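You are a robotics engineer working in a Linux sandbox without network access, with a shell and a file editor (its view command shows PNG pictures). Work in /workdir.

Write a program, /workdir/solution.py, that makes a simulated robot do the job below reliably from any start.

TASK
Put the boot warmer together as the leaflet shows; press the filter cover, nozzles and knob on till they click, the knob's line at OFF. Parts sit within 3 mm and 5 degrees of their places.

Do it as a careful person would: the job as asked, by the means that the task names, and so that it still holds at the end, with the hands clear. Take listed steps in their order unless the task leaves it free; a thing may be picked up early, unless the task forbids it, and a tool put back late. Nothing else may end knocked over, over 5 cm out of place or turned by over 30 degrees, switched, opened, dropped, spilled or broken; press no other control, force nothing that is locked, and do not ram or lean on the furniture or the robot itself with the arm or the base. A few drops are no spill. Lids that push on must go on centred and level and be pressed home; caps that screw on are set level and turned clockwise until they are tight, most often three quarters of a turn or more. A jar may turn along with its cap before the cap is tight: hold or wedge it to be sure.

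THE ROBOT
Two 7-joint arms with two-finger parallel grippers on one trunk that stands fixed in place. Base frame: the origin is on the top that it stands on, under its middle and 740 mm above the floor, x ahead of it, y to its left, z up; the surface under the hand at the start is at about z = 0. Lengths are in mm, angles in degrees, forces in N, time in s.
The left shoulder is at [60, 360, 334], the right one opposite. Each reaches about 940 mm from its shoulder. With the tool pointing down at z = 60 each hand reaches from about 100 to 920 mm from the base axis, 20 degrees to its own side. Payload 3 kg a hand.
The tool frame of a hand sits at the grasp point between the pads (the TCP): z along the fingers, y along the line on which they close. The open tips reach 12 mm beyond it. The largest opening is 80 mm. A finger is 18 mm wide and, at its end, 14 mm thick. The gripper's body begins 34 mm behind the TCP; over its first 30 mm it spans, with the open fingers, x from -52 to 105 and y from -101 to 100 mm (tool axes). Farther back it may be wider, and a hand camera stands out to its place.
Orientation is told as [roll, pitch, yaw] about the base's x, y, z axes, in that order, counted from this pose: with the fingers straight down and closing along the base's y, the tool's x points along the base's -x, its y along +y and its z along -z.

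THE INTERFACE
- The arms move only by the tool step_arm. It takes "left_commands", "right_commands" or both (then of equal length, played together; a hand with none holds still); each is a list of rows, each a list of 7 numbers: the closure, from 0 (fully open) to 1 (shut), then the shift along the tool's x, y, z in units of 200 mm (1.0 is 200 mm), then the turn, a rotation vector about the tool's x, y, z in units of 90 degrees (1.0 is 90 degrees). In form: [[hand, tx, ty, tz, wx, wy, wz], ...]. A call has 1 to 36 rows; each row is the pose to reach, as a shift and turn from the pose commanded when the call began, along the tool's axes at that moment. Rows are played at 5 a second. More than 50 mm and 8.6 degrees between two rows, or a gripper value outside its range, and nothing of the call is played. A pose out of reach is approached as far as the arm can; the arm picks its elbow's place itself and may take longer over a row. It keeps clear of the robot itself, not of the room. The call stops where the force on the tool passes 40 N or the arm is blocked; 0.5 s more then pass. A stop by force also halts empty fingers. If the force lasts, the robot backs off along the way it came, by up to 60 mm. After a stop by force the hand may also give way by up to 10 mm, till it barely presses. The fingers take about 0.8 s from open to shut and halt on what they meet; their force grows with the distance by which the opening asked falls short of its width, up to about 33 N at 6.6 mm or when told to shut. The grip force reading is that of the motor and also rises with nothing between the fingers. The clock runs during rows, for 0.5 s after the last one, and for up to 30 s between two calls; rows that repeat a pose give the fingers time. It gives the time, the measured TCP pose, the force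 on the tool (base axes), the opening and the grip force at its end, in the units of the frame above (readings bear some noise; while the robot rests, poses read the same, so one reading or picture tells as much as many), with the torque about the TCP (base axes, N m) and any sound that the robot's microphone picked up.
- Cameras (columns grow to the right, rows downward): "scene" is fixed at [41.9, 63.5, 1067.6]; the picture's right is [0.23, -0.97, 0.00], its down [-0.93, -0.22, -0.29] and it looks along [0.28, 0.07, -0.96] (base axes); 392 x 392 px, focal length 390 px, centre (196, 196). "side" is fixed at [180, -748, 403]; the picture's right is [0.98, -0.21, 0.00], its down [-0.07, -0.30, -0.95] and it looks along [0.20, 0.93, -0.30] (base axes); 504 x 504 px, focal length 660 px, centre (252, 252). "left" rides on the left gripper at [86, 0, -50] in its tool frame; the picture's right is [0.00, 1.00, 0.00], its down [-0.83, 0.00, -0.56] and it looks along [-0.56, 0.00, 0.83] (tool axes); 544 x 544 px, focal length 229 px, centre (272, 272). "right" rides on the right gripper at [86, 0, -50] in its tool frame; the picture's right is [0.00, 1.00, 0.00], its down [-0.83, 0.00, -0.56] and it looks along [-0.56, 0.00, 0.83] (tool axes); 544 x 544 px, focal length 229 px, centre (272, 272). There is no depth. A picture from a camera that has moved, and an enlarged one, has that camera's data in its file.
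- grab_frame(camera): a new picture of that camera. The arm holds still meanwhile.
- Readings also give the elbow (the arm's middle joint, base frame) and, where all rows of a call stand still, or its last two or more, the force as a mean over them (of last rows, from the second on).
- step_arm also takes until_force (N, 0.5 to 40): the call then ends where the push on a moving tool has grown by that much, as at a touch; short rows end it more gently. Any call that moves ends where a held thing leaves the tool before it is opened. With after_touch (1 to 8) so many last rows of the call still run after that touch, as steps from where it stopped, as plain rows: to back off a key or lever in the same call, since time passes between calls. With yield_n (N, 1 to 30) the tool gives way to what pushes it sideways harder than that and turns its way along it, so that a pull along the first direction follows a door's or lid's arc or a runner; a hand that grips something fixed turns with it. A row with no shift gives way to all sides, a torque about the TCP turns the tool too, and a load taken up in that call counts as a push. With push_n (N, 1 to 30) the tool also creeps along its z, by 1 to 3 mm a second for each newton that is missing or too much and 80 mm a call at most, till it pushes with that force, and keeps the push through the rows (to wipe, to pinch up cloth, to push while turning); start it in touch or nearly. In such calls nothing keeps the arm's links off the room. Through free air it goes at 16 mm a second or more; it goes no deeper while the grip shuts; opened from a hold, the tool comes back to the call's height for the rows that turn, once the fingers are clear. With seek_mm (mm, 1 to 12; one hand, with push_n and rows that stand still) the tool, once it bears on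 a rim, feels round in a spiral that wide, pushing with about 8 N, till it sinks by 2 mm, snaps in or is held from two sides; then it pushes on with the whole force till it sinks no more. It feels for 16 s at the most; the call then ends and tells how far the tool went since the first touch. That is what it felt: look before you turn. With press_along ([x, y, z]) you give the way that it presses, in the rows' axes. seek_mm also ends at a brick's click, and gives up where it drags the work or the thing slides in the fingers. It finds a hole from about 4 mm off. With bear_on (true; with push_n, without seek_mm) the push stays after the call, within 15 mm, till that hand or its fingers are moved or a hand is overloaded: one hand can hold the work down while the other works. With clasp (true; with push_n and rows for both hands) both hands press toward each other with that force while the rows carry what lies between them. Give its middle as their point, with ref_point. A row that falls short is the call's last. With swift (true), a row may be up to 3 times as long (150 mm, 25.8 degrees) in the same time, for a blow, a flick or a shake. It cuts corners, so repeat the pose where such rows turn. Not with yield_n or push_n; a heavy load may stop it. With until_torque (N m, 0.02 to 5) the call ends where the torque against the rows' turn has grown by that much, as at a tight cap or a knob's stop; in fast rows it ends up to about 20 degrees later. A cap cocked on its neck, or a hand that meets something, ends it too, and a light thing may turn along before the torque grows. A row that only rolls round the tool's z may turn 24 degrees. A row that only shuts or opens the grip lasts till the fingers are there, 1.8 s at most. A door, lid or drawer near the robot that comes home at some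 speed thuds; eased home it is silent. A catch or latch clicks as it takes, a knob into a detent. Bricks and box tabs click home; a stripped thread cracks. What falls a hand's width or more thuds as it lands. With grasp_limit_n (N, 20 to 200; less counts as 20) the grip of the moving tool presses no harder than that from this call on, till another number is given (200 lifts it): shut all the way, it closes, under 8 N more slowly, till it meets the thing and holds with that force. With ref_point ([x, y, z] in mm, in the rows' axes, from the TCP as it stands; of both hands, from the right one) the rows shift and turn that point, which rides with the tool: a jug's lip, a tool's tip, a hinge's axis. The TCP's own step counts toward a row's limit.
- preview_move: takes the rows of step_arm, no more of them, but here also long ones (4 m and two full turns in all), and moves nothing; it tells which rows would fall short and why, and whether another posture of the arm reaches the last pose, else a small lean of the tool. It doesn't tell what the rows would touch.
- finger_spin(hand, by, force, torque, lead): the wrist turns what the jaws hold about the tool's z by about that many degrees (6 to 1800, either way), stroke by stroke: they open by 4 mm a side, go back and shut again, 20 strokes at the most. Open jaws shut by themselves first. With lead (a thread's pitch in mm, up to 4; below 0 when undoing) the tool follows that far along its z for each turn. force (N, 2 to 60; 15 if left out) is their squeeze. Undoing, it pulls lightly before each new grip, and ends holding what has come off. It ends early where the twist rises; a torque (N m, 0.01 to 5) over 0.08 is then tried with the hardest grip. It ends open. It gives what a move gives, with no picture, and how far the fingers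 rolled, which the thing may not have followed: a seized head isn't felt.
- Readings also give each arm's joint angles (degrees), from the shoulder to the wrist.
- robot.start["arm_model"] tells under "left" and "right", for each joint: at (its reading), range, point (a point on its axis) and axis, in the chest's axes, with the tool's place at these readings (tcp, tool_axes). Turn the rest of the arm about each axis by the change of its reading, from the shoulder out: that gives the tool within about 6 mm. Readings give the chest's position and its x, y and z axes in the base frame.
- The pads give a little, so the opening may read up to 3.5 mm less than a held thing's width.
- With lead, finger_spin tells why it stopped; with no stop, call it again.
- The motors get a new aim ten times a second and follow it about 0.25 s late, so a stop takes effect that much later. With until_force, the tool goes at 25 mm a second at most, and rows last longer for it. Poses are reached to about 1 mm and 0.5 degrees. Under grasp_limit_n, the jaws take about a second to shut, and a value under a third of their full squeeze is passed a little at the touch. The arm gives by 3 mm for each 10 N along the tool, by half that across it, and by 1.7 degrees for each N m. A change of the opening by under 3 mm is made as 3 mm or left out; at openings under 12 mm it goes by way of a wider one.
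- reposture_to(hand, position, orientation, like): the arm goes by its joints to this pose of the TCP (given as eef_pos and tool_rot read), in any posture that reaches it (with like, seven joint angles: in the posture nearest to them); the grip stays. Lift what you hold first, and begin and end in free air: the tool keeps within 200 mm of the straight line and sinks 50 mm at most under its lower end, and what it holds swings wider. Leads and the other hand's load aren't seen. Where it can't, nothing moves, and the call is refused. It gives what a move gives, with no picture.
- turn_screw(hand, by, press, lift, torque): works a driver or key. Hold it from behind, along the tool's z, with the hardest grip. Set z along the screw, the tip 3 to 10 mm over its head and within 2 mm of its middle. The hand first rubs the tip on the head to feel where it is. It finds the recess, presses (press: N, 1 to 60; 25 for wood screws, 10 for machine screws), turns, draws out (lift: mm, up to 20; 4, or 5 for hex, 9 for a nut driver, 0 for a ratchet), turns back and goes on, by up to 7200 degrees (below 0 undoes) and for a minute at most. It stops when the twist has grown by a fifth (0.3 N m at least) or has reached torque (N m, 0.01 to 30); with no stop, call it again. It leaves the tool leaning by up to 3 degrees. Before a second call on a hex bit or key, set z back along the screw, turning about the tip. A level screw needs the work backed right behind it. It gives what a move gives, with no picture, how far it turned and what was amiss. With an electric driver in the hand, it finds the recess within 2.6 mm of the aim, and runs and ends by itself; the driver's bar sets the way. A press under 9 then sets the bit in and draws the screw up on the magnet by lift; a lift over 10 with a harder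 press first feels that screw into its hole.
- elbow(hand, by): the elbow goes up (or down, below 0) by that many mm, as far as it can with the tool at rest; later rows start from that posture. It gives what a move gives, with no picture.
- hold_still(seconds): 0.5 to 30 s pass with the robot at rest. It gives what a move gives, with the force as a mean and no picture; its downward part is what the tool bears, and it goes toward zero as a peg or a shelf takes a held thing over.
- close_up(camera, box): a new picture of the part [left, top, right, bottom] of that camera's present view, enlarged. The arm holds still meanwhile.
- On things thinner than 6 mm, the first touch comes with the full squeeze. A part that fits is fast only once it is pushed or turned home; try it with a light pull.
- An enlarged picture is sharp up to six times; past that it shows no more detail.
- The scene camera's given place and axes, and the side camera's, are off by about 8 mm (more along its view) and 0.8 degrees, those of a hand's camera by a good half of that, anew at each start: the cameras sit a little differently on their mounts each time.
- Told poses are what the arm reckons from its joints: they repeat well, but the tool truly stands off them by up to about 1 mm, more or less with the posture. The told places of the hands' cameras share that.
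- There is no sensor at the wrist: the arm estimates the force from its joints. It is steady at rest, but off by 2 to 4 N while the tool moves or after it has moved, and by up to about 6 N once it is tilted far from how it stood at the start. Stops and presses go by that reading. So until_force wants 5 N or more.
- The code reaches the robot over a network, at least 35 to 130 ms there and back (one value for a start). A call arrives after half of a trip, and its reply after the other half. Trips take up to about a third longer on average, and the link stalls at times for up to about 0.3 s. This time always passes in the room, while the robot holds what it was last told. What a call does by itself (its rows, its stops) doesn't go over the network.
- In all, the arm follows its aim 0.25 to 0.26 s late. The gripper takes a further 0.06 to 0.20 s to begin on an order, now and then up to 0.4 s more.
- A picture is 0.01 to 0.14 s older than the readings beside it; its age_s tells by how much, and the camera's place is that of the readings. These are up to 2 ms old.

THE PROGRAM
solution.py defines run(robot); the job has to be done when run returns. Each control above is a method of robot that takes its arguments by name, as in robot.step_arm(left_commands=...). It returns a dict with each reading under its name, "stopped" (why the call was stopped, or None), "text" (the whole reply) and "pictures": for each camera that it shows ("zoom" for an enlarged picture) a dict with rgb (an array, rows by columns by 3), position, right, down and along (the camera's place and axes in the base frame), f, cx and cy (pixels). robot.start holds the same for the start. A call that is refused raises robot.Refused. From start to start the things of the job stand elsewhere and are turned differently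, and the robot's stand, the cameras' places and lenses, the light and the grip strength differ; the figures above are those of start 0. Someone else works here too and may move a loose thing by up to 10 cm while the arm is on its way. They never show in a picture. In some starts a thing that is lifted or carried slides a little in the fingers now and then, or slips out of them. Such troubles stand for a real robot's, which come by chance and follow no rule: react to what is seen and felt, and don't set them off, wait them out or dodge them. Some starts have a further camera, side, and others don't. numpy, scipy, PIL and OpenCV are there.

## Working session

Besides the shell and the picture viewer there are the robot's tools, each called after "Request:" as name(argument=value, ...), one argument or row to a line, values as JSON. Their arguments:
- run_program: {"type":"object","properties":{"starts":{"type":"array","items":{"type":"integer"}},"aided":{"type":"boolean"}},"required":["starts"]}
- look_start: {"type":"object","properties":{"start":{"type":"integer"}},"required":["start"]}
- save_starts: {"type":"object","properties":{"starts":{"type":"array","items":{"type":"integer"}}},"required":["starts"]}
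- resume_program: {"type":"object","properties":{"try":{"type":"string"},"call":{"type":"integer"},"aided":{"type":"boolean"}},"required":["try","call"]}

Start 0 reads:
clock: 0.0
left_eef_pos: [341.5, 452.9, 327.5]
left_tool_rot: [0.0, 0.0, 0.1]
left_ft_force: [0.0, 0.0, 0.0]
left_torque: [0.0, 0.0, 0.0]
left_finger_gap: 80.0
left_gripper_force: 0.0
left_joint angles: [-3.2, -48.7, -13.8, 160.2, -11.1, 68.1, -8.2]
left_elbow: [-126.0, 368.9, 602.8]
right_eef_pos: [482.6, 49.2, 372.1]
right_tool_rot: [0.0, 0.0, 0.1]
right_ft_force: [0.0, 0.0, 0.0]
right_torque: [0.0, 0.0, 0.0]
right_finger_gap: 80.0
right_gripper_force: 0.2
right_joint angles: [38.4, 5.5, 5.8, 105.7, -0.6, 68.8, 44.4]
right_elbow: [143.1, -284.1, 641.0]
chest position: [0.1, 0.0, 334.2]
chest axes: [[1.0, 0.0004, 0.0], [-0.0004, 1.0, 0.0], [0.0, 0.0, 1.0]]
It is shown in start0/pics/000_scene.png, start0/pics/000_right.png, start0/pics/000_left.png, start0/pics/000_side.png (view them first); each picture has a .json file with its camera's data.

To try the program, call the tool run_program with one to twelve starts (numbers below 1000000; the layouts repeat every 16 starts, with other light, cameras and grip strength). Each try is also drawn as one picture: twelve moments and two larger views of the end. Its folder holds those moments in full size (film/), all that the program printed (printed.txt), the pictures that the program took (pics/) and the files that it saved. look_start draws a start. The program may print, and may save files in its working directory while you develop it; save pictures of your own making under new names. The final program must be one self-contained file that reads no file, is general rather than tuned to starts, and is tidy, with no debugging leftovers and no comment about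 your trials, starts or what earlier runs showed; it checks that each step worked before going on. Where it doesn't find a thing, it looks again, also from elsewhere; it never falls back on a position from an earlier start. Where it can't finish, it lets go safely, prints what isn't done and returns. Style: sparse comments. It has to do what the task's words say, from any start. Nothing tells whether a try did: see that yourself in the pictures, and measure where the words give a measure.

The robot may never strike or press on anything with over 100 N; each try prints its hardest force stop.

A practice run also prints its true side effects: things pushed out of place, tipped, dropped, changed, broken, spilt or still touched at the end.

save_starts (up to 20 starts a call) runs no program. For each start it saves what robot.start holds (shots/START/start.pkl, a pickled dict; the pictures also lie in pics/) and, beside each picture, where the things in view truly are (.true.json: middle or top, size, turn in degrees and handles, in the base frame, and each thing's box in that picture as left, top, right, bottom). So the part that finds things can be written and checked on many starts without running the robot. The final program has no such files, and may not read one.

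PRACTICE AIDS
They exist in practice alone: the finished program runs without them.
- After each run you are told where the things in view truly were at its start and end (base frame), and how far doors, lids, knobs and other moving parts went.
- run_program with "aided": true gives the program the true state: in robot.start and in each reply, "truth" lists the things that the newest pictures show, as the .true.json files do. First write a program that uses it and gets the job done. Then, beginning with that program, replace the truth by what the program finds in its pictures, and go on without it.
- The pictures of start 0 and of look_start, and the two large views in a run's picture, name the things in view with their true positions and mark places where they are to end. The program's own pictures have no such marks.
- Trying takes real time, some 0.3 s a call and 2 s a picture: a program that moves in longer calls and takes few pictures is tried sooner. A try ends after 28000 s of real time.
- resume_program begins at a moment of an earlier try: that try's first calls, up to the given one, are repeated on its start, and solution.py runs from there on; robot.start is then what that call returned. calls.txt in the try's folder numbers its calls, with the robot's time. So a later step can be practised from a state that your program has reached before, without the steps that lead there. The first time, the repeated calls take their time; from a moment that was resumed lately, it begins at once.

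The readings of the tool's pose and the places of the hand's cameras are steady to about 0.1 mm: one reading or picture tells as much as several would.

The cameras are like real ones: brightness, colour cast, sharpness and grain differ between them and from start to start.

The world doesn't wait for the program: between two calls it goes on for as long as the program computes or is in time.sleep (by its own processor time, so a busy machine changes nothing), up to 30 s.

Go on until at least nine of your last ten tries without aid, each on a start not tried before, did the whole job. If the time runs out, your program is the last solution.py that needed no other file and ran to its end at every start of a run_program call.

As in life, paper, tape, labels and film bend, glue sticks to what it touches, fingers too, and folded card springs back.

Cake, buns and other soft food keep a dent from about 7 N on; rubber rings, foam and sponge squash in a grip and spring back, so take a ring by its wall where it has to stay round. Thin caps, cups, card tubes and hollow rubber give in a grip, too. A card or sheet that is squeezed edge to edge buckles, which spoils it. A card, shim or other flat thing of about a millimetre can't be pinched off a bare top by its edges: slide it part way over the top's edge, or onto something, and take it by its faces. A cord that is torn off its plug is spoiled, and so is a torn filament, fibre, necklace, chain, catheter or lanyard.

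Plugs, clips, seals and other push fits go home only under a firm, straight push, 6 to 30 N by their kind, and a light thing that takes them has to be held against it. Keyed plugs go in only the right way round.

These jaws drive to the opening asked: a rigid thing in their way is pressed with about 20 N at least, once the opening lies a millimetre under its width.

```bash
cd /workdir; ls -laR . | head -50; for f in start0/pics/*.json; do echo $f; cat $f; echo; done; nproc; free -g; python3 -c "import cv2, numpy, scipy; print(cv2.__version__, numpy.__version__, scipy.__version__)"
```

```text
.:
total 16
drwxr-xr-x  4 agent agent 4096 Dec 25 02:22 .
drwxr-xr-x 22 root  root  4096 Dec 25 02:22 ..
drwxr-xr-x  2 agent agent 4096 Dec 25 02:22 pics
drwxr-xr-x  3 agent agent 4096 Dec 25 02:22 start0

./pics:
total 8
drwxr-xr-x 2 agent agent 4096 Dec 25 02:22 .
drwxr-xr-x 4 agent agent 4096 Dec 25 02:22 ..

./start0:
total 12
drwxr-xr-x 3 agent agent 4096 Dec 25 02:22 .
drwxr-xr-x 4 agent agent 4096 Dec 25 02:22 ..
drwxr-xr-x 2 agent agent 4096 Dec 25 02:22 pics

./start0/pics:
total 1480
drwxr-xr-x 2 agent agent   4096 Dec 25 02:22 .
drwxr-xr-x 3 agent agent   4096 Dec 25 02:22 ..
-rw-r--r-- 1 agent agent    193 Jan  1  1970 000_left.json
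-rw-r--r-- 1 agent agent 432646 Jan  1  1970 000_left.png
-rw-r--r-- 1 agent agent    191 Jan  1  1970 000_right.json
-rw-r--r-- 1 agent agent 428563 Jan  1  1970 000_right.png
-rw-r--r-- 1 agent agent    194 Jan  1  1970 000_scene.json
-rw-r--r-- 1 agent agent 258428 Jan  1  1970 000_scene.png
-rw-r--r-- 1 agent agent    194 Jan  1  1970 000_side.json
-rw-r--r-- 1 agent agent 363933 Jan  1  1970 000_side.png
start0/pics/000_left.json
{"position": [255.7, 453.1, 379.3], "right": [-0.0023, 1.0, -0.0008], "down": [0.8275, 0.0024, 0.5615], "along": [0.5615, 0.0007, -0.8275], "f": 229.1, "cx": 272.0, "cy": 272.0, "age_s": 0.047}
start0/pics/000_right.json
{"position": [396.7, 49.8, 422.8], "right": [-0.0019, 1.0, -0.0009], "down": [0.8274, 0.002, 0.5616], "along": [0.5616, 0.0004, -0.8274], "f": 229.1, "cx": 272.0, "cy": 272.0, "age_s": 0.035}
start0/pics/000_scene.json
{"position": [41.9, 63.5, 1067.6], "right": [0.2326, -0.9726, 0.0], "down": [-0.9313, -0.2227, -0.2883], "along": [0.2804, 0.0671, -0.9575], "f": 390.3, "cx": 196.0, "cy": 196.0, "age_s": 0.067}
start0/pics/000_side.json
{"position": [180.0, -748.0, 403.0], "right": [0.9767, -0.2144, 0.0], "down": [-0.065, -0.2959, -0.953], "along": [0.2044, 0.9309, -0.3029], "f": 660.0, "cx": 252.0, "cy": 252.0, "age_s": 0.103}
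2
               total        used        free      shared  buff/cache   available
Mem:               3           0           3           0           0           3
Swap:              0           0           0
4.12.0 2.3.5 1.16.1
```

View /workdir/start0/pics/000_scene.png

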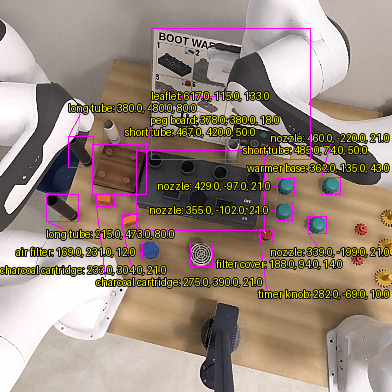

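View /workdir/start0/pics/000_right.png

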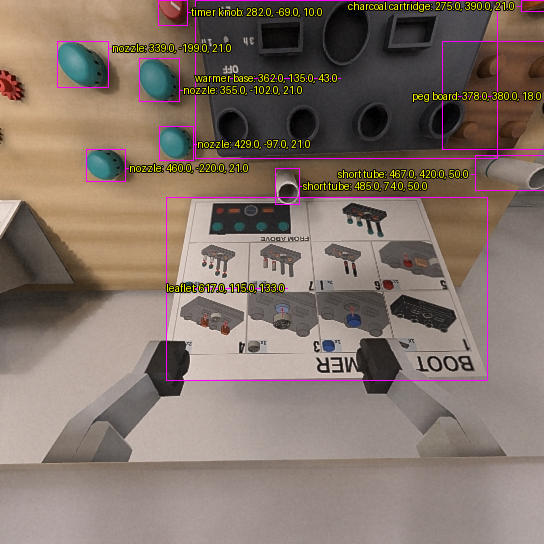

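View /workdir/start0/pics/000_left.png

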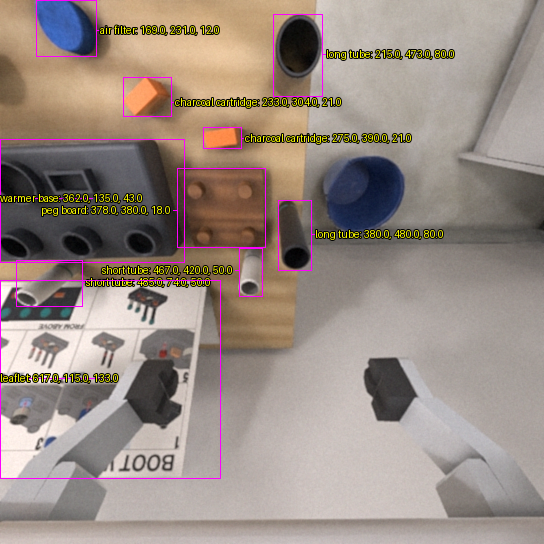

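View /workdir/start0/pics/000_side.png

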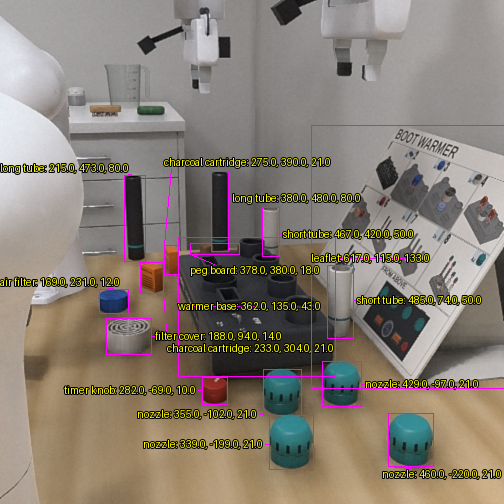

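Request:
save_starts(
  starts=[0,1,2,3,4,5,6,7,8,9,10,11,12,13,14,15],
)

```text
shots/0: start.pkl, pics/000_scene.true.json, pics/000_right.true.json, pics/000_left.true.json, pics/000_side.true.json
shots/1: start.pkl, pics/000_scene.true.json, pics/000_right.true.json, pics/000_left.true.json, pics/000_side.true.json
shots/2: start.pkl, pics/000_scene.true.json, pics/000_right.true.json, pics/000_left.true.json, pics/000_side.true.json
shots/3: start.pkl, pics/000_scene.true.json, pics/000_right.true.json, pics/000_left.true.json, pics/000_side.true.json
shots/4: start.pkl, pics/000_scene.true.json, pics/000_right.true.json, pics/000_left.true.json, pics/000_side.true.json
shots/5: start.pkl, pics/000_scene.true.json, pics/000_right.true.json, pics/000_left.true.json, pics/000_side.true.json
shots/6: start.pkl, pics/000_scene.true.json, pics/000_right.true.json, pics/000_left.true.json, pics/000_side.true.json
shots/7: start.pkl, pics/000_scene.true.json, pics/000_right.true.json, pics/000_left.true.json, pics/000_side.true.json
shots/8: start.pkl, pics/000_scene.true.json, pics/000_right.true.json, pics/000_left.true.json, pics/000_side.true.json
shots/9: start.pkl, pics/000_scene.true.json, pics/000_right.true.json, pics/000_left.true.json, pics/000_side.true.json
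shots/10: start.pkl, pics/000_scene.true.json, pics/000_right.true.json, pics/000_left.true.json, pics/000_side.true.json
shots/11: start.pkl, pics/000_scene.true.json, pics/000_right.true.json, pics/000_left.true.json, pics/000_side.true.json
shots/12: start.pkl, pics/000_scene.true.json, pics/000_right.true.json, pics/000_left.true.json, pics/000_side.true.json
shots/13: start.pkl, pics/000_scene.true.json, pics/000_right.true.json, pics/000_left.true.json, pics/000_side.true.json
shots/14: start.pkl, pics/000_scene.true.json, pics/000_right.true.json, pics/000_left.true.json, pics/000_side.true.json
shots/15: start.pkl, pics/000_scene.true.json, pics/000_right.true.json, pics/000_left.true.json, pics/000_side.true.json
```

```bash
cd /workdir; ls shots/0 shots/0/pics shots/1/pics; cat shots/0/pics/000_scene.true.json; python3 -c "
import pickle
d=pickle.load(open('shots/0/start.pkl','rb'))
for k,v in d.items():
    if k=='pictures':
        for c,p in v.items(): print(c,{kk:(vv.shape if kk=='rgb' else vv) for kk,vv in p.items()})
    else: print(k,repr(v))
"
```

```text
shots/0:
pics
start.pkl

shots/0/pics:
000_left.json
000_left.png
000_left.true.json
000_right.json
000_right.png
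000_right.true.json
000_scene.json
000_scene.png
000_scene.true.json
000_side.json
000_side.png
000_side.true.json

shots/1/pics:
000_left.json
000_left.png
000_left.true.json
000_right.json
000_right.png
000_right.true.json
000_scene.json
000_scene.png
000_scene.true.json
000_side.json
000_side.png
000_side.true.json
{"time_s": 0.0, "things": [{"name": "warmer base", "centre": [362.0, 135.0, 43.0], "size": [330.0, 163.0, 86.0], "yaw": -88.0, "tilt": 0, "foot_top_z": [0.0, 86.0], "box": [136, 150, 264, 230]}, {"name": "long tube", "centre": [215.0, 473.0, 80.0], "size": [32.0, 32.0, 160.0], "yaw": -73.0, "tilt": 0, "foot_top_z": [0.0, 160.0], "box": [46, 194, 78, 221]}, {"name": "long tube", "centre": [380.0, 480.0, 80.0], "size": [32.0, 32.0, 160.0], "yaw": -34.0, "tilt": 0, "foot_top_z": [0.0, 160.0], "box": [68, 136, 93, 167]}, {"name": "short tube", "centre": [467.0, 420.0, 50.0], "size": [32.0, 32.0, 100.0], "yaw": -5.0, "tilt": 0, "foot_top_z": [0.0, 100.0], "box": [103, 119, 121, 144]}, {"name": "short tube", "centre": [485.0, 74.0, 50.0], "size": [32.0, 32.0, 100.0], "yaw": 74.0, "tilt": 0, "foot_top_z": [0.0, 100.0], "box": [225, 139, 239, 163]}, {"name": "charcoal cartridge", "centre": [233.0, 304.0, 21.0], "size": [40.0, 18.0, 42.0], "yaw": 122.0, "tilt": 0, "foot_top_z": [0.0, 42.0], "box": [122, 214, 139, 227]}, {"name": "charcoal cartridge", "centre": [275.0, 390.0, 21.0], "size": [40.0, 18.0, 42.0], "yaw": -83.0, "tilt": 0, "foot_top_z": [0.0, 42.0], "box": [96, 194, 114, 206]}, {"name": "air filter", "centre": [169.0, 231.0, 12.0], "size": [45.0, 45.0, 24.0], "yaw": 66.0, "tilt": 0, "foot_top_z": [0.0, 24.0], "box": [142, 241, 159, 259]}, {"name": "nozzle", "centre": [355.0, -102.0, 21.0], "size": [44.0, 44.0, 42.0], "yaw": 13.0, "tilt": 0, "foot_top_z":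 [0.0, 42.0], "box": [275, 203, 292, 220]}, {"name": "nozzle", "centre": [339.0, -199.0, 21.0], "size": [44.0, 44.0, 42.0], "yaw": 8.0, "tilt": 0, "foot_top_z": [0.0, 42.0], "box": [308, 216, 326, 233]}, {"name": "nozzle", "centre": [429.0, -97.0, 21.0], "size": [44.0, 44.0, 42.0], "yaw": -107.0, "tilt": 0, "foot_top_z": [0.0, 42.0], "box": [277, 178, 294, 195]}, {"name": "nozzle", "centre": [460.0, -220.0, 21.0], "size": [44.0, 44.0, 42.0], "yaw": 50.0, "tilt": 0, "foot_top_z": [0.0, 42.0], "box": [321, 177, 340, 194]}, {"name": "filter cover", "centre": [188.0, 94.0, 14.0], "size": [59.0, 59.0, 28.0], "yaw": 146.0, "tilt": 0, "foot_top_z": [0.0, 28.0], "box": [190, 243, 212, 266]}, {"name": "timer knob", "centre": [282.0, -69.0, 10.0], "size": [30.0, 30.0, 20.0], "yaw": -32.0, "tilt": 0, "foot_top_z": [0.0, 20.0], "box": [260, 229, 272, 241]}, {"name": "leaflet", "centre": [617.0, 115.0, 133.0], "size": [420.0, 193.0, 265.0], "yaw": -90.0, "tilt": 0, "foot_top_z": [0.0, 265.0], "box": [151, 28, 310, 159]}, {"name": "peg board", "centre": [378.0, 380.0, 18.0], "size": [125.0, 125.0, 36.0], "yaw": -90.0, "tilt": 0, "foot_top_z": [0.0, 36.0], "box": [92, 144, 146, 194]}]}stopped None
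text 'clock: 0.0\nleft_eef_pos: [341.5, 452.9, 327.5]\nleft_tool_rot: [0.0, 0.0, 0.1]\nleft_ft_force: [0.0, 0.0, 0.0]\nleft_torque: [0.0, 0.0, 0.0]\nleft_finger_gap: 80.0\nleft_gripper_force: 0.0\nleft_joint angles: [-3.2, -48.7, -13.8, 160.2, -11.1, 68.1, -8.2]\nleft_elbow: [-126.0, 368.9, 602.8]\nright_eef_pos: [482.6, 49.2, 372.1]\nright_tool_rot: [0.0, 0.0, 0.1]\nright_ft_force: [0.0, 0.0, 0.0]\nright_torque: [0.0, 0.0, 0.0]\nright_finger_gap: 80.0\nright_gripper_force: 0.2\nright_joint angles: [38.4, 5.5, 5.8, 105.7, -0.6, 68.8, 44.4]\nright_elbow: [143.1, -284.1, 641.0]\nchest position: [0.1, 0.0, 334.2]\nchest axes: [[1.0, 0.0004, 0.0], [-0.0004, 1.0, 0.0], [0.0, 0.0, 1.0]]'
clock 0.0
left_eef_pos [341.5, 452.9, 327.5]
left_tool_rot [0.0, 0.0, 0.1]
left_ft_force [0.0, 0.0, 0.0]
left_torque [0.0, 0.0, 0.0]
left_finger_gap 80.0
left_gripper_force 0.0
left_joint angles [-3.2, -48.7, -13.8, 160.2, -11.1, 68.1, -8.2]
left_elbow [-126.0, 368.9, 602.8]
right_eef_pos [482.6, 49.2, 372.1]
right_tool_rot [0.0, 0.0, 0.1]
right_ft_force [0.0, 0.0, 0.0]
right_torque [0.0, 0.0, 0.0]
right_finger_gap 80.0
right_gripper_force 0.2
right_joint angles [38.4, 5.5, 5.8, 105.7, -0.6, 68.8, 44.4]
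right_elbow [143.1, -284.1, 641.0]
chest position [0.1, 0.0, 334.2]
chest axes [[1.0, 0.0004, 0.0], [-0.0004, 1.0, 0.0], [0.0, 0.0, 1.0]]
scene {'position': array([  41.9,   63.5, 1067.6]), 'right': array([ 0.2326, -0.9726,  0.    ]), 'down': array([-0.9313, -0.2227, -0.2883]), 'along': array([ 0.2804,  0.0671, -0.9575]), 'f': 390.3, 'cx': 196.0, 'cy': 196.0, 'age_s': 0.067, 'rgb': (392, 392, 3)}
right {'position': array([396.7,  49.8, 422.8]), 'right': array([-1.9e-03,  1.0e+00, -9.0e-04]), 'down': array([0.8274, 0.002 , 0.5616]), 'along': array([ 5.616e-01,  4.000e-04, -8.274e-01]), 'f': 229.1, 'cx': 272.0, 'cy': 272.0, 'age_s': 0.035, 'rgb': (544, 544, 3)}
left {'position': array([255.7, 453.1, 379.3]), 'right': array([-2.3e-03,  1.0e+00, -8.0e-04]), 'down': array([0.8275, 0.0024, 0.5615]), 'along': array([ 5.615e-01,  7.000e-04, -8.275e-01]), 'f': 229.1, 'cx': 272.0, 'cy': 272.0, 'age_s': 0.047, 'rgb': (544, 544, 3)}
side {'position': array([ 180., -748.,  403.]), 'right': array([ 0.9767, -0.2144,  0.    ]), 'down': array([-0.065 , -0.2959, -0.953 ]), 'along': array([ 0.2044,  0.9309, -0.3029]), 'f': 660.0, 'cx': 252.0, 'cy': 252.0, 'age_s': 0.103, 'rgb': (504, 504, 3)}
arm_model {'left': {'at': [-3.19, -48.73, -13.82, 160.17, -11.13, 68.1, -8.15], 'range': [[-164.0, 164.0], [-99.0, 99.0], [-164.0, 164.0], [6.0, 174.0], [-164.0, 164.0], [-33.0, 179.0], [-209.0, 119.0]], 'point': [[60.0, 360.0, 0.0], [60.0, 360.0, 0.0], [-177.2, 346.8, 208.5], [-125.5, 369.4, 268.7], [254.8, 440.3, 200.6], [254.8, 440.3, 200.6], [341.9, 452.8, 93.6]], 'axis': [[0.0, 0.0, -1.0], [-0.0556, 0.9985, 0.0], [0.7505, 0.0418, -0.6596], [-0.2113, 0.9608, -0.1796], [-0.9184, -0.1323, 0.3729], [-0.1428, 0.9898, -0.0004], [-0.0002, 0.0004, 1.0]], 'slides': [False, False, False, False, False, False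, False], 'tcp': [341.9, 452.8, -6.4], 'tool_axes': [[-1.0, -0.001, -0.0002], [-0.001, 1.0, -0.0004], [0.0002, -0.0004, -1.0]]}, 'right': {'at': [38.44, 5.51, 5.85, 105.69, -0.62, 68.83, 44.45], 'range': [[-164.0, 164.0], [-99.0, 99.0], [-164.0, 164.0], [6.0, 174.0], [-164.0, 164.0], [-33.0, 179.0], [-209.0, 119.0]], 'point': [[60.0, -360.0, 0.0], [60.0, -360.0, 0.0], [83.8, -341.1, 314.6], [142.5, -283.8, 306.7], [419.9, -12.6, 244.9], [419.9, -12.6, 244.9], [482.7, 49.0, 137.9]], 'axis': [[0.0, 0.0, 1.0], [-0.6217, 0.7832, 0.0], [0.0753, 0.0597, 0.9954], [-0.6979, 0.7161, 0.0098], [0.6653, 0.6534, -0.3612], [-0.7007, 0.7134, -0.0002], [0.0001, -0.0003, -1.0]], 'slides': [False, False, False, False, False, False, False], 'tcp': [482.7, 49.0, 37.9], 'tool_axes': [[-1.0, -0.0007, -0.0001], [-0.0007, 1.0, -0.0003], [0.0001, -0.0003, -1.0]]}}
```

```bash
cd /workdir; cat > dump.py <<'E'
import json,glob,pickle,sys
for s in range(16):
    d=pickle.load(open(f'shots/{s}/start.pkl','rb'))
    print('==',s,d['left_eef_pos'],d['right_eef_pos'],d['left_tool_rot'],d['right_tool_rot'],d['chest position'],list(d['pictures']), d['pictures']['scene']['position'], d['pictures']['scene']['f'],d['pictures']['left']['f'], d['pictures']['scene']['rgb'].shape,d['pictures']['left']['rgb'].shape)
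    th={}
    for f in glob.glob(f'shots/{s}/pics/*.true.json'):
        for t in json.load(open(f))['things']:
            th[(t['name'],tuple(t['centre']))]=t
    for k in sorted(th):
        t=th[k]
        print('  ',t['name'],t['centre'],t['size'],t['yaw'],t['tilt'],{kk:v for kk,v in t.items() if kk not in('name','centre','size','yaw','tilt','foot_top_z','box')} or '')
E
python3 dump.py
```

```text
== 0 [341.5, 452.9, 327.5] [482.6, 49.2, 372.1] [0.0, 0.0, 0.1] [0.0, 0.0, 0.1] [0.1, 0.0, 334.2] ['scene', 'right', 'left', 'side'] [  41.9   63.5 1067.6] 390.3 229.1 (392, 392, 3) (544, 544, 3)
   air filter [169.0, 231.0, 12.0] [45.0, 45.0, 24.0] 66.0 0 
   charcoal cartridge [233.0, 304.0, 21.0] [40.0, 18.0, 42.0] 122.0 0 
   charcoal cartridge [275.0, 390.0, 21.0] [40.0, 18.0, 42.0] -83.0 0 
   filter cover [188.0, 94.0, 14.0] [59.0, 59.0, 28.0] 146.0 0 
   leaflet [617.0, 115.0, 133.0] [420.0, 193.0, 265.0] -90.0 0 
   long tube [215.0, 473.0, 80.0] [32.0, 32.0, 160.0] -73.0 0 
   long tube [380.0, 480.0, 80.0] [32.0, 32.0, 160.0] -34.0 0 
   nozzle [339.0, -199.0, 21.0] [44.0, 44.0, 42.0] 8.0 0 
   nozzle [355.0, -102.0, 21.0] [44.0, 44.0, 42.0] 13.0 0 
   nozzle [429.0, -97.0, 21.0] [44.0, 44.0, 42.0] -107.0 0 
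   nozzle [460.0, -220.0, 21.0] [44.0, 44.0, 42.0] 50.0 0 
   peg board [378.0, 380.0, 18.0] [125.0, 125.0, 36.0] -90.0 0 
   short tube [467.0, 420.0, 50.0] [32.0, 32.0, 100.0] -5.0 0 
   short tube [485.0, 74.0, 50.0] [32.0, 32.0, 100.0] 74.0 0 
   timer knob [282.0, -69.0, 10.0] [30.0, 30.0, 20.0] -32.0 0 
   warmer base [362.0, 135.0, 43.0] [330.0, 163.0, 86.0] -88.0 0 
== 1 [549.4, 386.7, 288.4] [528.6, -118.3, 348.0] [0.0, 0.0, 0.1] [0.0, 0.0, 0.0] [0.1, -0.2, 334.1] ['scene', 'right', 'left', 'side'] [  30.8   18.9 1095.1] 421.4 229.1 (392, 392, 3) (544, 544, 3)
   air filter [118.0, -72.0, 12.0] [45.0, 45.0, 24.0] 73.0 0 
   charcoal cartridge [183.0, 137.0, 21.0] [40.0, 18.0, 42.0] 87.0 0 
   charcoal cartridge [198.0, 390.0, 21.0] [40.0, 18.0, 42.0] 131.0 0 
   filter cover [225.0, -58.0, 14.0] [59.0, 59.0, 28.0] -85.0 0 
   leaflet [624.0, 110.0, 133.0] [420.0, 193.0, 265.0] -90.0 0 
   long tube [272.0, 324.0, 80.0] [32.0, 32.0, 160.0] -13.0 0 
   long tube [481.0, 304.0, 80.0] [32.0, 32.0, 160.0] 168.0 0 
   nozzle [325.0, -111.0, 21.0] [44.0, 44.0, 42.0] -95.0 0 
   nozzle [376.0, -192.0, 21.0] [44.0, 44.0, 42.0] 12.0 0 
   nozzle [455.0, -124.0, 21.0] [44.0, 44.0, 42.0] 165.0 0 
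   nozzle [489.0, -208.0, 21.0] [44.0, 44.0, 42.0] -115.0 0 
   peg board [377.0, 387.0, 18.0] [125.0, 125.0, 36.0] -88.0 0 
   short tube [205.0, 487.0, 50.0] [32.0, 32.0, 100.0] -143.0 0 
   short tube [379.0, 412.0, 66.0] [32.0, 32.0, 100.0] -72.0 0 
   timer knob [247.0, -145.0, 10.0] [30.0, 30.0, 20.0] -57.0 0 
   warmer base [359.0, 115.0, 43.0] [330.0, 163.0, 86.0] -90.0 0 
== 2 [412.2, 548.8, 371.2] [485.3, 6.9, 354.6] [0.0, 0.0, 0.1] [0.0, 0.0, 0.0] [0.0, 0.1, 334.1] ['scene', 'right', 'left', 'side'] [ 332.2  282.3 1078.3] 419.3 229.1 (392, 392, 3) (544, 544, 3)
   air filter [88.0, 101.0, 12.0] [45.0, 45.0, 24.0] -6.0 0 
   charcoal cartridge [208.0, 452.0, 21.0] [40.0, 18.0, 42.0] 48.0 0 
   charcoal cartridge [547.0, 499.0, 21.0] [40.0, 18.0, 42.0] -6.0 0 
   filter cover [164.0, 224.0, 14.0] [59.0, 59.0, 28.0] -177.0 0 
   leaflet [624.0, 208.0, 133.0] [420.0, 193.0, 265.0] -90.0 0 
   long tube [277.0, 420.0, 80.0] [32.0, 32.0, 160.0] -14.0 0 
   long tube [478.0, 468.0, 80.0] [32.0, 32.0, 160.0] -31.0 0 
   nozzle [293.0, -6.0, 21.0] [44.0, 44.0, 42.0] -153.0 0 
   nozzle [339.0, -107.0, 21.0] [44.0, 44.0, 42.0] -94.0 0 
   nozzle [475.0, -31.0, 21.0] [44.0, 44.0, 42.0] 148.0 0 
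   nozzle [504.0, -130.0, 21.0] [44.0, 44.0, 42.0] -45.0 0 
   peg board [378.0, 480.0, 18.0] [125.0, 125.0, 36.0] -90.0 0 
   short tube [184.0, 357.0, 50.0] [32.0, 32.0, 100.0] 84.0 0 
   short tube [479.0, 279.0, 50.0] [32.0, 32.0, 100.0] -77.0 0 
   timer knob [242.0, -81.0, 10.0] [30.0, 30.0, 20.0] 125.0 0 
   warmer base [360.0, 215.0, 43.0] [330.0, 163.0, 86.0] -90.0 0 
== 3 [480.4, 469.0, 278.7] [484.8, -28.8, 360.2] [0.0, 0.0, -0.1] [0.0, 0.0, 0.0] [-0.1, -0.0, 334.1] ['scene', 'right', 'left', 'side'] [  73.9  108.8 1070.5] 386.1 229.1 (392, 392, 3) (544, 544, 3)
   air filter [157.0, 114.0, 12.0] [45.0, 45.0, 24.0] -87.0 0 
   charcoal cartridge [164.0, 452.0, 21.0] [40.0, 18.0, 42.0] 43.0 0 
   charcoal cartridge [456.0, 255.0, 21.0] [40.0, 18.0, 42.0] -136.0 0 
   filter cover [164.0, -28.0, 14.0] [59.0, 59.0, 28.0] 155.0 0 
   leaflet [617.0, 115.0, 133.0] [420.0, 193.0, 265.0] -90.0 0 
   long tube [181.0, 377.0, 80.0] [32.0, 32.0, 160.0] 56.0 0 
   long tube [254.0, 335.0, 80.0] [32.0, 32.0, 160.0] -124.0 0 
   nozzle [217.0, -211.0, 21.0] [44.0, 44.0, 42.0] -65.0 0 
   nozzle [363.0, -141.0, 21.0] [44.0, 44.0, 42.0] -65.0 0 
   nozzle [375.0, -246.0, 21.0] [44.0, 44.0, 42.0] -169.0 0 
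   nozzle [476.0, -140.0, 21.0] [44.0, 44.0, 42.0] 162.0 0 
   peg board [378.0, 380.0, 18.0] [125.0, 125.0, 36.0] -90.0 0 
   short tube [132.0, 211.0, 50.0] [32.0, 32.0, 100.0] 145.0 0 
   short tube [342.0, 489.0, 50.0] [32.0, 32.0, 100.0] 127.0 0 
   timer knob [290.0, -90.0, 10.0] [30.0, 30.0, 20.0] 82.0 0 
   warmer base [328.0, 132.0, 43.0] [330.0, 163.0, 86.0] -91.0 0 
== 4 [68.7, 779.8, 310.2] [548.1, 109.9, 325.9] [0.0, 0.0, 0.0] [-0.1, 0.1, 0.2] [0.0, -0.0, 334.1] ['scene', 'right', 'left', 'side'] [ 454.4  611.1 1116. ] 390.0 229.1 (392, 392, 3) (544, 544, 3)
   air filter [183.0, 247.0, 12.0] [45.0, 45.0, 24.0] 27.0 0 
   charcoal cartridge [254.0, 516.0, 21.0] [40.0, 18.0, 42.0] -158.0 0 
   charcoal cartridge [530.0, 552.0, 21.0] [40.0, 18.0, 42.0] -110.0 0 
   filter cover [167.0, 159.0, 14.0] [59.0, 59.0, 28.0] 17.0 0 
   leaflet [584.0, 273.0, 133.0] [420.0, 193.0, 265.0] -87.0 0 
   long tube [167.0, 440.0, 80.0] [32.0, 32.0, 160.0] 10.0 0 
   long tube [352.0, 582.0, 80.0] [32.0, 32.0, 160.0] 124.0 0 
   nozzle [297.0, -110.0, 21.0] [44.0, 44.0, 42.0] 78.0 0 
   nozzle [324.0, 0.0, 21.0] [44.0, 44.0, 42.0] 81.0 0 
   nozzle [407.0, 5.0, 21.0] [44.0, 44.0, 42.0] 36.0 0 
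   nozzle [496.0, -109.0, 21.0] [44.0, 44.0, 42.0] -96.0 0 
   short tube [240.0, 439.0, 50.0] [32.0, 32.0, 100.0] -67.0 0 
   short tube [244.0, 377.0, 50.0] [32.0, 32.0, 100.0] -100.0 0 
   timer knob [150.0, 65.0, 10.0] [30.0, 30.0, 20.0] 161.0 0 
   warmer base [371.0, 233.0, 43.0] [330.0, 163.0, 86.0] -91.0 0 
== 5 [399.6, 539.8, 367.3] [694.9, -360.6, 241.2] [0.0, 0.0, 0.0] [0.0, -0.1, 0.0] [0.1, 0.2, 334.0] ['scene', 'right', 'left', 'side'] [  34.9   15.3 1173.4] 439.0 229.1 (392, 392, 3) (544, 544, 3)
   air filter [186.0, 305.0, 12.0] [45.0, 45.0, 24.0] 95.0 0 
   charcoal cartridge [272.0, 536.0, 21.0] [40.0, 18.0, 42.0] 16.0 0 
   charcoal cartridge [483.0, 369.0, 21.0] [40.0, 18.0, 42.0] 112.0 0 
   filter cover [151.0, 157.0, 14.0] [59.0, 59.0, 28.0] -126.0 0 
   leaflet [617.0, -515.0, 133.0] [420.0, 193.0, 265.0] -90.0 0 
   long tube [178.0, 373.0, 80.0] [32.0, 32.0, 160.0] 12.0 0 
   long tube [209.0, 497.0, 80.0] [32.0, 32.0, 160.0] 28.0 0 
   nozzle [244.0, -97.0, 21.0] [44.0, 44.0, 42.0] -112.0 0 
   nozzle [271.0, 11.0, 21.0] [44.0, 44.0, 42.0] 176.0 0 
   nozzle [370.0, -49.0, 21.0] [44.0, 44.0, 42.0] -51.0 0 
   nozzle [461.0, -63.0, 21.0] [44.0, 44.0, 42.0] 44.0 0 
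   peg board [378.0, 480.0, 18.0] [125.0, 125.0, 36.0] -90.0 0 
   short tube [273.0, 434.0, 50.0] [32.0, 32.0, 100.0] 2.0 0 
   short tube [481.0, 566.0, 50.0] [32.0, 32.0, 100.0] -176.0 0 
   timer knob [218.0, 81.0, 10.0] [30.0, 30.0, 20.0] -111.0 0 
   warmer base [363.0, 231.0, 43.0] [330.0, 163.0, 86.0] -92.0 0 
== 6 [67.8, 779.4, 309.1] [558.2, 45.9, 301.0] [-0.1, 0.0, 0.0] [0.1, 0.0, 0.0] [-0.1, -0.0, 334.1] ['scene', 'right', 'left', 'side'] [ 363.   167.8 1077. ] 361.1 229.1 (392, 392, 3) (544, 544, 3)
   air filter [103.0, 577.0, 12.0] [45.0, 45.0, 24.0] -1.0 0 
   charcoal cartridge [197.0, 592.0, 21.0] [40.0, 18.0, 42.0] 24.0 0 
   charcoal cartridge [212.0, 700.0, 21.0] [40.0, 18.0, 42.0] 80.0 0 
   filter cover [125.0, 220.0, 14.0] [59.0, 59.0, 28.0] 85.0 0 
   large gear [408.0, -97.0, 23.0] [50.0, 49.0, 46.0] -76.0 0 
   long tube [199.0, 416.0, 80.0] [32.0, 32.0, 160.0] -144.0 0 
   long tube [485.0, 451.0, 80.0] [32.0, 32.0, 160.0] -66.0 0 
   nozzle [226.0, 182.0, 21.0] [44.0, 44.0, 42.0] -117.0 0 
   nozzle [339.0, 53.0, 21.0] [44.0, 44.0, 42.0] 51.0 0 
   nozzle [376.0, 175.0, 21.0] [44.0, 44.0, 42.0] -95.0 0 
   nozzle [536.0, 108.0, 21.0] [44.0, 44.0, 42.0] 42.0 0 
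   short tube [407.0, 647.0, 50.0] [32.0, 32.0, 100.0] 13.0 0 
   short tube [441.0, 763.0, 50.0] [32.0, 32.0, 100.0] 175.0 0 
   small gear [358.0, -23.0, 10.0] [34.0, 34.0, 20.0] -79.0 0 
   timer knob [207.0, 83.0, 10.0] [30.0, 30.0, 20.0] 178.0 0 
   warmer base [350.0, 396.0, 43.0] [330.0, 163.0, 86.0] -88.0 0 
== 7 [503.3, 439.0, 344.8] [592.1, -79.9, 344.1] [0.0, 0.0, 0.0] [0.0, 0.0, 0.1] [0.1, -0.1, 334.0] ['scene', 'right', 'left', 'side'] [  97.3    2.  1061.1] 347.1 229.1 (392, 392, 3) (544, 544, 3)
   air filter [206.0, 148.0, 12.0] [45.0, 45.0, 24.0] -108.0 0 
   charcoal cartridge [251.0, 422.0, 21.0] [40.0, 18.0, 42.0] 68.0 0 
   charcoal cartridge [481.0, 205.0, 21.0] [40.0, 18.0, 42.0] 110.0 0 
   filter cover [144.0, 12.0, 14.0] [59.0, 59.0, 28.0] -115.0 0 
   leaflet [621.0, 125.0, 133.0] [420.0, 193.0, 265.0] -90.0 0 
   long tube [325.0, 379.0, 32.0] [32.0, 32.0, 160.0] -93.0 90 
   long tube [481.0, 47.0, 80.0] [32.0, 32.0, 160.0] 112.0 0 
   nozzle [152.0, -147.0, 21.0] [44.0, 44.0, 42.0] -163.0 0 
   nozzle [278.0, -92.0, 21.0] [44.0, 44.0, 42.0] -99.0 0 
   nozzle [352.0, -188.0, 21.0] [44.0, 44.0, 42.0] -170.0 0 
   nozzle [466.0, -98.0, 21.0] [44.0, 44.0, 42.0] -20.0 0 
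   peg board [378.0, 380.0, 18.0] [125.0, 125.0, 36.0] -90.0 0 
   short tube [155.0, 254.0, 50.0] [32.0, 32.0, 100.0] 163.0 0 
   short tube [503.0, 448.0, 50.0] [32.0, 32.0, 100.0] 48.0 0 
   timer knob [68.0, 57.0, 10.0] [30.0, 30.0, 20.0] 73.0 0 
   warmer base [359.0, 115.0, 43.0] [330.0, 163.0, 86.0] -90.0 0 
== 8 [503.3, 480.5, 297.9] [619.1, 27.4, 295.9] [0.0, 0.0, 0.0] [0.0, 0.0, -0.1] [0.1, 0.1, 334.1] ['scene', 'right', 'left', 'side'] [  50.5  -10.8 1054.6] 383.1 229.1 (392, 392, 3) (544, 544, 3)
   air filter [125.0, 171.0, 12.0] [45.0, 45.0, 24.0] 59.0 0 
   charcoal cartridge [199.0, 272.0, 21.0] [40.0, 18.0, 42.0] 19.0 0 
   charcoal cartridge [540.0, 437.0, 21.0] [40.0, 18.0, 42.0] -158.0 0 
   filter cover [219.0, 49.0, 14.0] [59.0, 59.0, 28.0] 131.0 0 
   leaflet [609.0, 112.0, 133.0] [420.0, 193.0, 265.0] -89.0 0 
   long tube [233.0, 189.0, 80.0] [32.0, 32.0, 160.0] -94.0 0 
   long tube [266.0, 344.0, 80.0] [32.0, 32.0, 160.0] 48.0 0 
   nozzle [225.0, -126.0, 21.0] [44.0, 44.0, 42.0] 140.0 0 
   nozzle [271.0, -209.0, 21.0] [44.0, 44.0, 42.0] -73.0 0 
   nozzle [362.0, -103.0, 21.0] [44.0, 44.0, 42.0] -44.0 0 
   nozzle [404.0, -249.0, 21.0] [44.0, 44.0, 42.0] -137.0 0 
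   peg board [378.0, 380.0, 18.0] [125.0, 125.0, 36.0] -90.0 0 
   short tube [253.0, 411.0, 50.0] [32.0, 32.0, 100.0] -118.0 0 
   short tube [282.0, 483.0, 50.0] [32.0, 32.0, 100.0] -99.0 0 
   timer knob [175.0, -59.0, 10.0] [30.0, 30.0, 20.0] 175.0 0 
   warmer base [408.0, 124.0, 43.0] [330.0, 163.0, 86.0] -91.0 0 
== 9 [68.5, 779.9, 346.9] [577.8, 85.2, 296.0] [0.0, 0.0, 0.0] [0.0, 0.0, 0.0] [-0.1, -0.2, 333.9] ['scene', 'right', 'left', 'side'] [ 343.7  646.2 1069.2] 352.2 229.1 (392, 392, 3) (544, 544, 3)
   air filter [217.0, 393.0, 12.0] [45.0, 45.0, 24.0] -170.0 0 
   charcoal cartridge [489.0, 675.0, 21.0] [40.0, 18.0, 42.0] -24.0 0 
   charcoal cartridge [596.0, 628.0, 21.0] [40.0, 18.0, 42.0] 167.0 0 
   filter cover [184.0, 258.0, 14.0] [59.0, 59.0, 28.0] -123.0 0 
   leaflet [619.0, 340.0, 133.0] [420.0, 193.0, 265.0] -89.0 0 
   long tube [188.0, 483.0, 80.0] [32.0, 32.0, 160.0] 74.0 0 
   long tube [475.0, 510.0, 80.0] [32.0, 32.0, 160.0] -103.0 0 
   nozzle [367.0, 86.0, 21.0] [44.0, 44.0, 42.0] -14.0 0 
   nozzle [416.0, -23.0, 21.0] [44.0, 44.0, 42.0] -176.0 0 
   nozzle [459.0, 98.0, 21.0] [44.0, 44.0, 42.0] -124.0 0 
   nozzle [531.0, 66.0, 21.0] [44.0, 44.0, 42.0] -168.0 0 
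   short tube [156.0, 591.0, 50.0] [32.0, 32.0, 100.0] 18.0 0 
   short tube [225.0, 541.0, 16.0] [32.0, 32.0, 100.0] 89.0 90 
   small gear [358.0, -123.0, 10.0] [34.0, 34.0, 20.0] -79.0 0 
   timer knob [157.0, 140.0, 10.0] [30.0, 30.0, 20.0] -108.0 0 
   warmer base [359.0, 315.0, 43.0] [330.0, 163.0, 86.0] -90.0 0 
== 10 [68.9, 779.8, 365.9] [516.3, 22.2, 369.6] [0.0, 0.0, 0.0] [0.0, 0.0, 0.0] [-0.0, 0.0, 334.2] ['scene', 'right', 'left', 'side'] [ 510.   492.  1083.1] 463.6 229.1 (392, 392, 3) (544, 544, 3)
   air filter [207.0, 335.0, 12.0] [45.0, 45.0, 24.0] -46.0 0 
   charcoal cartridge [121.0, 228.0, 21.0] [40.0, 18.0, 42.0] 101.0 0 
   charcoal cartridge [181.0, 478.0, 21.0] [40.0, 18.0, 42.0] -155.0 0 
   filter cover [214.0, 171.0, 14.0] [59.0, 59.0, 28.0] -131.0 0 
   leaflet [620.0, 324.0, 133.0] [420.0, 193.0, 265.0] -89.0 0 
   long tube [125.0, 469.0, 80.0] [32.0, 32.0, 160.0] 172.0 0 
   long tube [162.0, 541.0, 80.0] [32.0, 32.0, 160.0] -1.0 0 
   nozzle [350.0, -22.0, 21.0] [44.0, 44.0, 42.0] -51.0 0 
   nozzle [382.0, 83.0, 21.0] [44.0, 44.0, 42.0] 113.0 0 
   nozzle [455.0, 89.0, 21.0] [44.0, 44.0, 42.0] 85.0 0 
   nozzle [471.0, 15.0, 21.0] [44.0, 44.0, 42.0] -153.0 0 
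   short tube [206.0, 617.0, 50.0] [32.0, 32.0, 100.0] 170.0 0 
   short tube [478.0, 373.0, 50.0] [32.0, 32.0, 100.0] -28.0 0 
   small gear [358.0, -123.0, 10.0] [34.0, 34.0, 20.0] -79.0 0 
   timer knob [186.0, 72.0, 10.0] [30.0, 30.0, 20.0] 157.0 0 
   warmer base [360.0, 315.0, 43.0] [330.0, 163.0, 86.0] -90.0 0 
== 11 [436.8, 510.1, 328.5] [485.2, 11.5, 266.3] [0.0, 0.0, 0.0] [0.0, 0.0, 0.0] [0.2, 0.0, 333.9] ['scene', 'right', 'left', 'side'] [ 113.6  132.3 1121.6] 413.9 229.1 (392, 392, 3) (544, 544, 3)
   air filter [208.0, 295.0, 12.0] [45.0, 45.0, 24.0] -62.0 0 
   charcoal cartridge [96.0, 193.0, 21.0] [40.0, 18.0, 42.0] 119.0 0 
   charcoal cartridge [268.0, 474.0, 21.0] [40.0, 18.0, 42.0] -135.0 0 
   filter cover [168.0, 108.0, 14.0] [59.0, 59.0, 28.0] 46.0 0 
   leaflet [617.0, 215.0, 133.0] [420.0, 193.0, 265.0] -90.0 0 
   long tube [329.0, 491.0, 96.0] [32.0, 32.0, 160.0] 27.0 0 
   long tube [485.0, 182.0, 80.0] [32.0, 32.0, 160.0] -80.0 0 
   nozzle [285.0, -163.0, 21.0] [44.0, 44.0, 42.0] 87.0 0 
   nozzle [303.0, -55.0, 21.0] [44.0, 44.0, 42.0] -62.0 0 
   nozzle [429.0, -187.0, 21.0] [44.0, 44.0, 42.0] -124.0 0 
   nozzle [431.0, -51.0, 21.0] [44.0, 44.0, 42.0] -125.0 0 
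   peg board [378.0, 480.0, 18.0] [125.0, 125.0, 36.0] -90.0 0 
   short tube [480.0, 502.0, 50.0] [32.0, 32.0, 100.0] -105.0 0 
   short tube [485.0, 380.0, 50.0] [32.0, 32.0, 100.0] 43.0 0 
   timer knob [212.0, -104.0, 10.0] [30.0, 30.0, 20.0] -107.0 0 
   warmer base [352.0, 211.0, 43.0] [330.0, 163.0, 86.0] -93.0 0 
== 12 [483.2, 431.3, 281.6] [483.7, -36.8, 296.1] [0.0, 0.0, 0.0] [0.0, -0.1, 0.1] [0.3, -0.0, 334.1] ['scene', 'right', 'left', 'side'] [ -43.4 -114.5 1057.6] 425.9 229.1 (392, 392, 3) (544, 544, 3)
   air filter [107.0, 95.0, 12.0] [45.0, 45.0, 24.0] 28.0 0 
   charcoal cartridge [128.0, 180.0, 21.0] [40.0, 18.0, 42.0] 102.0 0 
   charcoal cartridge [294.0, 430.0, 21.0] [40.0, 18.0, 42.0] 2.0 0 
   filter cover [150.0, -20.0, 14.0] [59.0, 59.0, 28.0] 121.0 0 
   leaflet [559.0, 128.0, 133.0] [420.0, 193.0, 265.0] -87.0 0 
   long tube [202.0, 351.0, 80.0] [32.0, 32.0, 160.0] 75.0 0 
   long tube [387.0, 348.0, 96.0] [32.0, 32.0, 160.0] 105.0 0 
   nozzle [201.0, -237.0, 21.0] [44.0, 44.0, 42.0] 37.0 0 
   nozzle [279.0, -254.0, 21.0] [44.0, 44.0, 42.0] -66.0 0 
   nozzle [365.0, -198.0, 21.0] [44.0, 44.0, 42.0] -68.0 0 
   nozzle [458.0, -184.0, 21.0] [44.0, 44.0, 42.0] -150.0 0 
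   peg board [334.0, 341.0, 18.0] [125.0, 125.0, 36.0] -91.0 0 
   short tube [75.0, 208.0, 50.0] [32.0, 32.0, 100.0] -45.0 0 
   short tube [445.0, 388.0, 50.0] [32.0, 32.0, 100.0] 114.0 0 
   timer knob [133.0, -137.0, 10.0] [30.0, 30.0, 20.0] -151.0 0 
   warmer base [339.0, 54.0, 43.0] [330.0, 163.0, 86.0] -84.0 0 
== 13 [426.0, 487.8, 355.9] [637.9, -75.4, 287.8] [0.0, 0.1, 0.0] [0.0, 0.0, 0.0] [0.0, 0.1, 334.2] ['scene', 'right', 'left', 'side'] [  26.1  -61.2 1016.8] 320.0 229.1 (392, 392, 3) (544, 544, 3)
   air filter [218.0, 106.0, 12.0] [45.0, 45.0, 24.0] 35.0 0 
   charcoal cartridge [203.0, 347.0, 21.0] [40.0, 18.0, 42.0] 152.0 0 
   charcoal cartridge [468.0, 317.0, 21.0] [40.0, 18.0, 42.0] 82.0 0 
   filter cover [181.0, -5.0, 14.0] [59.0, 59.0, 28.0] -89.0 0 
   leaflet [620.0, 114.0, 133.0] [420.0, 193.0, 265.0] -89.0 0 
   long tube [192.0, 251.0, 80.0] [32.0, 32.0, 160.0] 106.0 0 
   long tube [456.0, 414.0, 80.0] [32.0, 32.0, 160.0] 145.0 0 
   nozzle [221.0, -81.0, 21.0] [44.0, 44.0, 42.0] 36.0 0 
   nozzle [283.0, -217.0, 21.0] [44.0, 44.0, 42.0] 26.0 0 
   nozzle [375.0, -191.0, 21.0] [44.0, 44.0, 42.0] -116.0 0 
   nozzle [409.0, -110.0, 21.0] [44.0, 44.0, 42.0] -58.0 0 
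   peg board [375.0, 359.0, 18.0] [125.0, 125.0, 36.0] -89.0 0 
   short tube [245.0, 295.0, 16.0] [32.0, 32.0, 100.0] 118.0 90 
   short tube [353.0, 478.0, 50.0] [32.0, 32.0, 100.0] 97.0 0 
   timer knob [139.0, -78.0, 10.0] [30.0, 30.0, 20.0] -66.0 0 
   warmer base [360.0, 115.0, 43.0] [330.0, 163.0, 86.0] -90.0 0 
== 14 [483.7, 466.4, 290.9] [618.6, -5.5, 265.8] [0.0, 0.0, 0.1] [0.0, 0.0, 0.1] [-0.1, 0.1, 334.0] ['scene', 'right', 'left', 'side'] [  37.6  -65.4 1079.4] 365.5 229.1 (392, 392, 3) (544, 544, 3)
   air filter [189.0, 171.0, 12.0] [45.0, 45.0, 24.0] 164.0 0 
   charcoal cartridge [193.0, 97.0, 21.0] [40.0, 18.0, 42.0] -3.0 0 
   charcoal cartridge [481.0, 347.0, 21.0] [40.0, 18.0, 42.0] -160.0 0 
   filter cover [178.0, 27.0, 14.0] [59.0, 59.0, 28.0] -179.0 0 
   leaflet [617.0, 115.0, 133.0] [420.0, 193.0, 265.0] -90.0 0 
   long tube [233.0, 411.0, 80.0] [32.0, 32.0, 160.0] -46.0 0 
   long tube [467.0, 470.0, 80.0] [32.0, 32.0, 160.0] -120.0 0 
   nozzle [194.0, -77.0, 21.0] [44.0, 44.0, 42.0] -54.0 0 
   nozzle [290.0, -223.0, 21.0] [44.0, 44.0, 42.0] -42.0 0 
   nozzle [467.0, -127.0, 21.0] [44.0, 44.0, 42.0] 142.0 0 
   nozzle [551.0, -203.0, 21.0] [44.0, 44.0, 42.0] 112.0 0 
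   peg board [378.0, 380.0, 18.0] [125.0, 125.0, 36.0] -90.0 0 
   short tube [178.0, 289.0, 50.0] [32.0, 32.0, 100.0] 5.0 0 
   short tube [291.0, 488.0, 50.0] [32.0, 32.0, 100.0] -83.0 0 
   timer knob [324.0, -150.0, 10.0] [30.0, 30.0, 20.0] 177.0 0 
   warmer base [399.0, 107.0, 43.0] [330.0, 163.0, 86.0] -93.0 0 
== 15 [503.8, 451.7, 308.7] [523.7, -32.5, 264.9] [0.1, -0.1, 0.0] [0.0, 0.1, 0.0] [-0.0, 0.1, 333.8] ['scene', 'right', 'left', 'side'] [ 6.8800e+01 -6.0000e-01  1.0668e+03] 370.4 229.1 (392, 392, 3) (544, 544, 3)
   air filter [116.0, 146.0, 12.0] [45.0, 45.0, 24.0] 53.0 0 
   charcoal cartridge [164.0, 63.0, 21.0] [40.0, 18.0, 42.0] -95.0 0 
   charcoal cartridge [568.0, 340.0, 21.0] [40.0, 18.0, 42.0] 23.0 0 
   filter cover [219.0, -17.0, 14.0] [59.0, 59.0, 28.0] -125.0 0 
   leaflet [610.0, 77.0, 133.0] [420.0, 193.0, 265.0] -91.0 0 
   long tube [205.0, 134.0, 80.0] [32.0, 32.0, 160.0] -79.0 0 
   long tube [217.0, 370.0, 80.0] [32.0, 32.0, 160.0] -118.0 0 
   nozzle [292.0, -145.0, 21.0] [44.0, 44.0, 42.0] 120.0 0 
   nozzle [294.0, -254.0, 21.0] [44.0, 44.0, 42.0] -170.0 0 
   nozzle [412.0, -113.0, 21.0] [44.0, 44.0, 42.0] 127.0 0 
   nozzle [436.0, -230.0, 21.0] [44.0, 44.0, 42.0] -55.0 0 
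   peg board [378.0, 380.0, 18.0] [125.0, 125.0, 36.0] -90.0 0 
   short tube [226.0, 485.0, 50.0] [32.0, 32.0, 100.0] 10.0 0 
   short tube [480.0, 458.0, 50.0] [32.0, 32.0, 100.0] 123.0 0 
   timer knob [137.0, -70.0, 10.0] [30.0, 30.0, 20.0] 172.0 0 
   warmer base [371.0, 132.0, 43.0] [330.0, 163.0, 86.0] -86.0 0 
```

```bash
cd /workdir; cat > mont.py <<'E'
import pickle,numpy as np,cv2,sys
def load(s): return pickle.load(open(f'shots/{s}/start.pkl','rb'))
for g in range(4):
    ims=[]
    for s in range(4*g,4*g+4):
        im=load(s)['pictures']['scene']['rgb']
        im=cv2.resize(im,(784,784),interpolation=cv2.INTER_CUBIC)
        cv2.putText(im,str(s),(10,30),0,1,(255,0,0),2)
        ims.append(im)
    m=np.vstack([np.hstack(ims[:2]),np.hstack(ims[2:])])
    cv2.imwrite(f'/tmp/m{g}.png',m[...,::-1])
E
python3 mont.py
```

```text
(no output)
```

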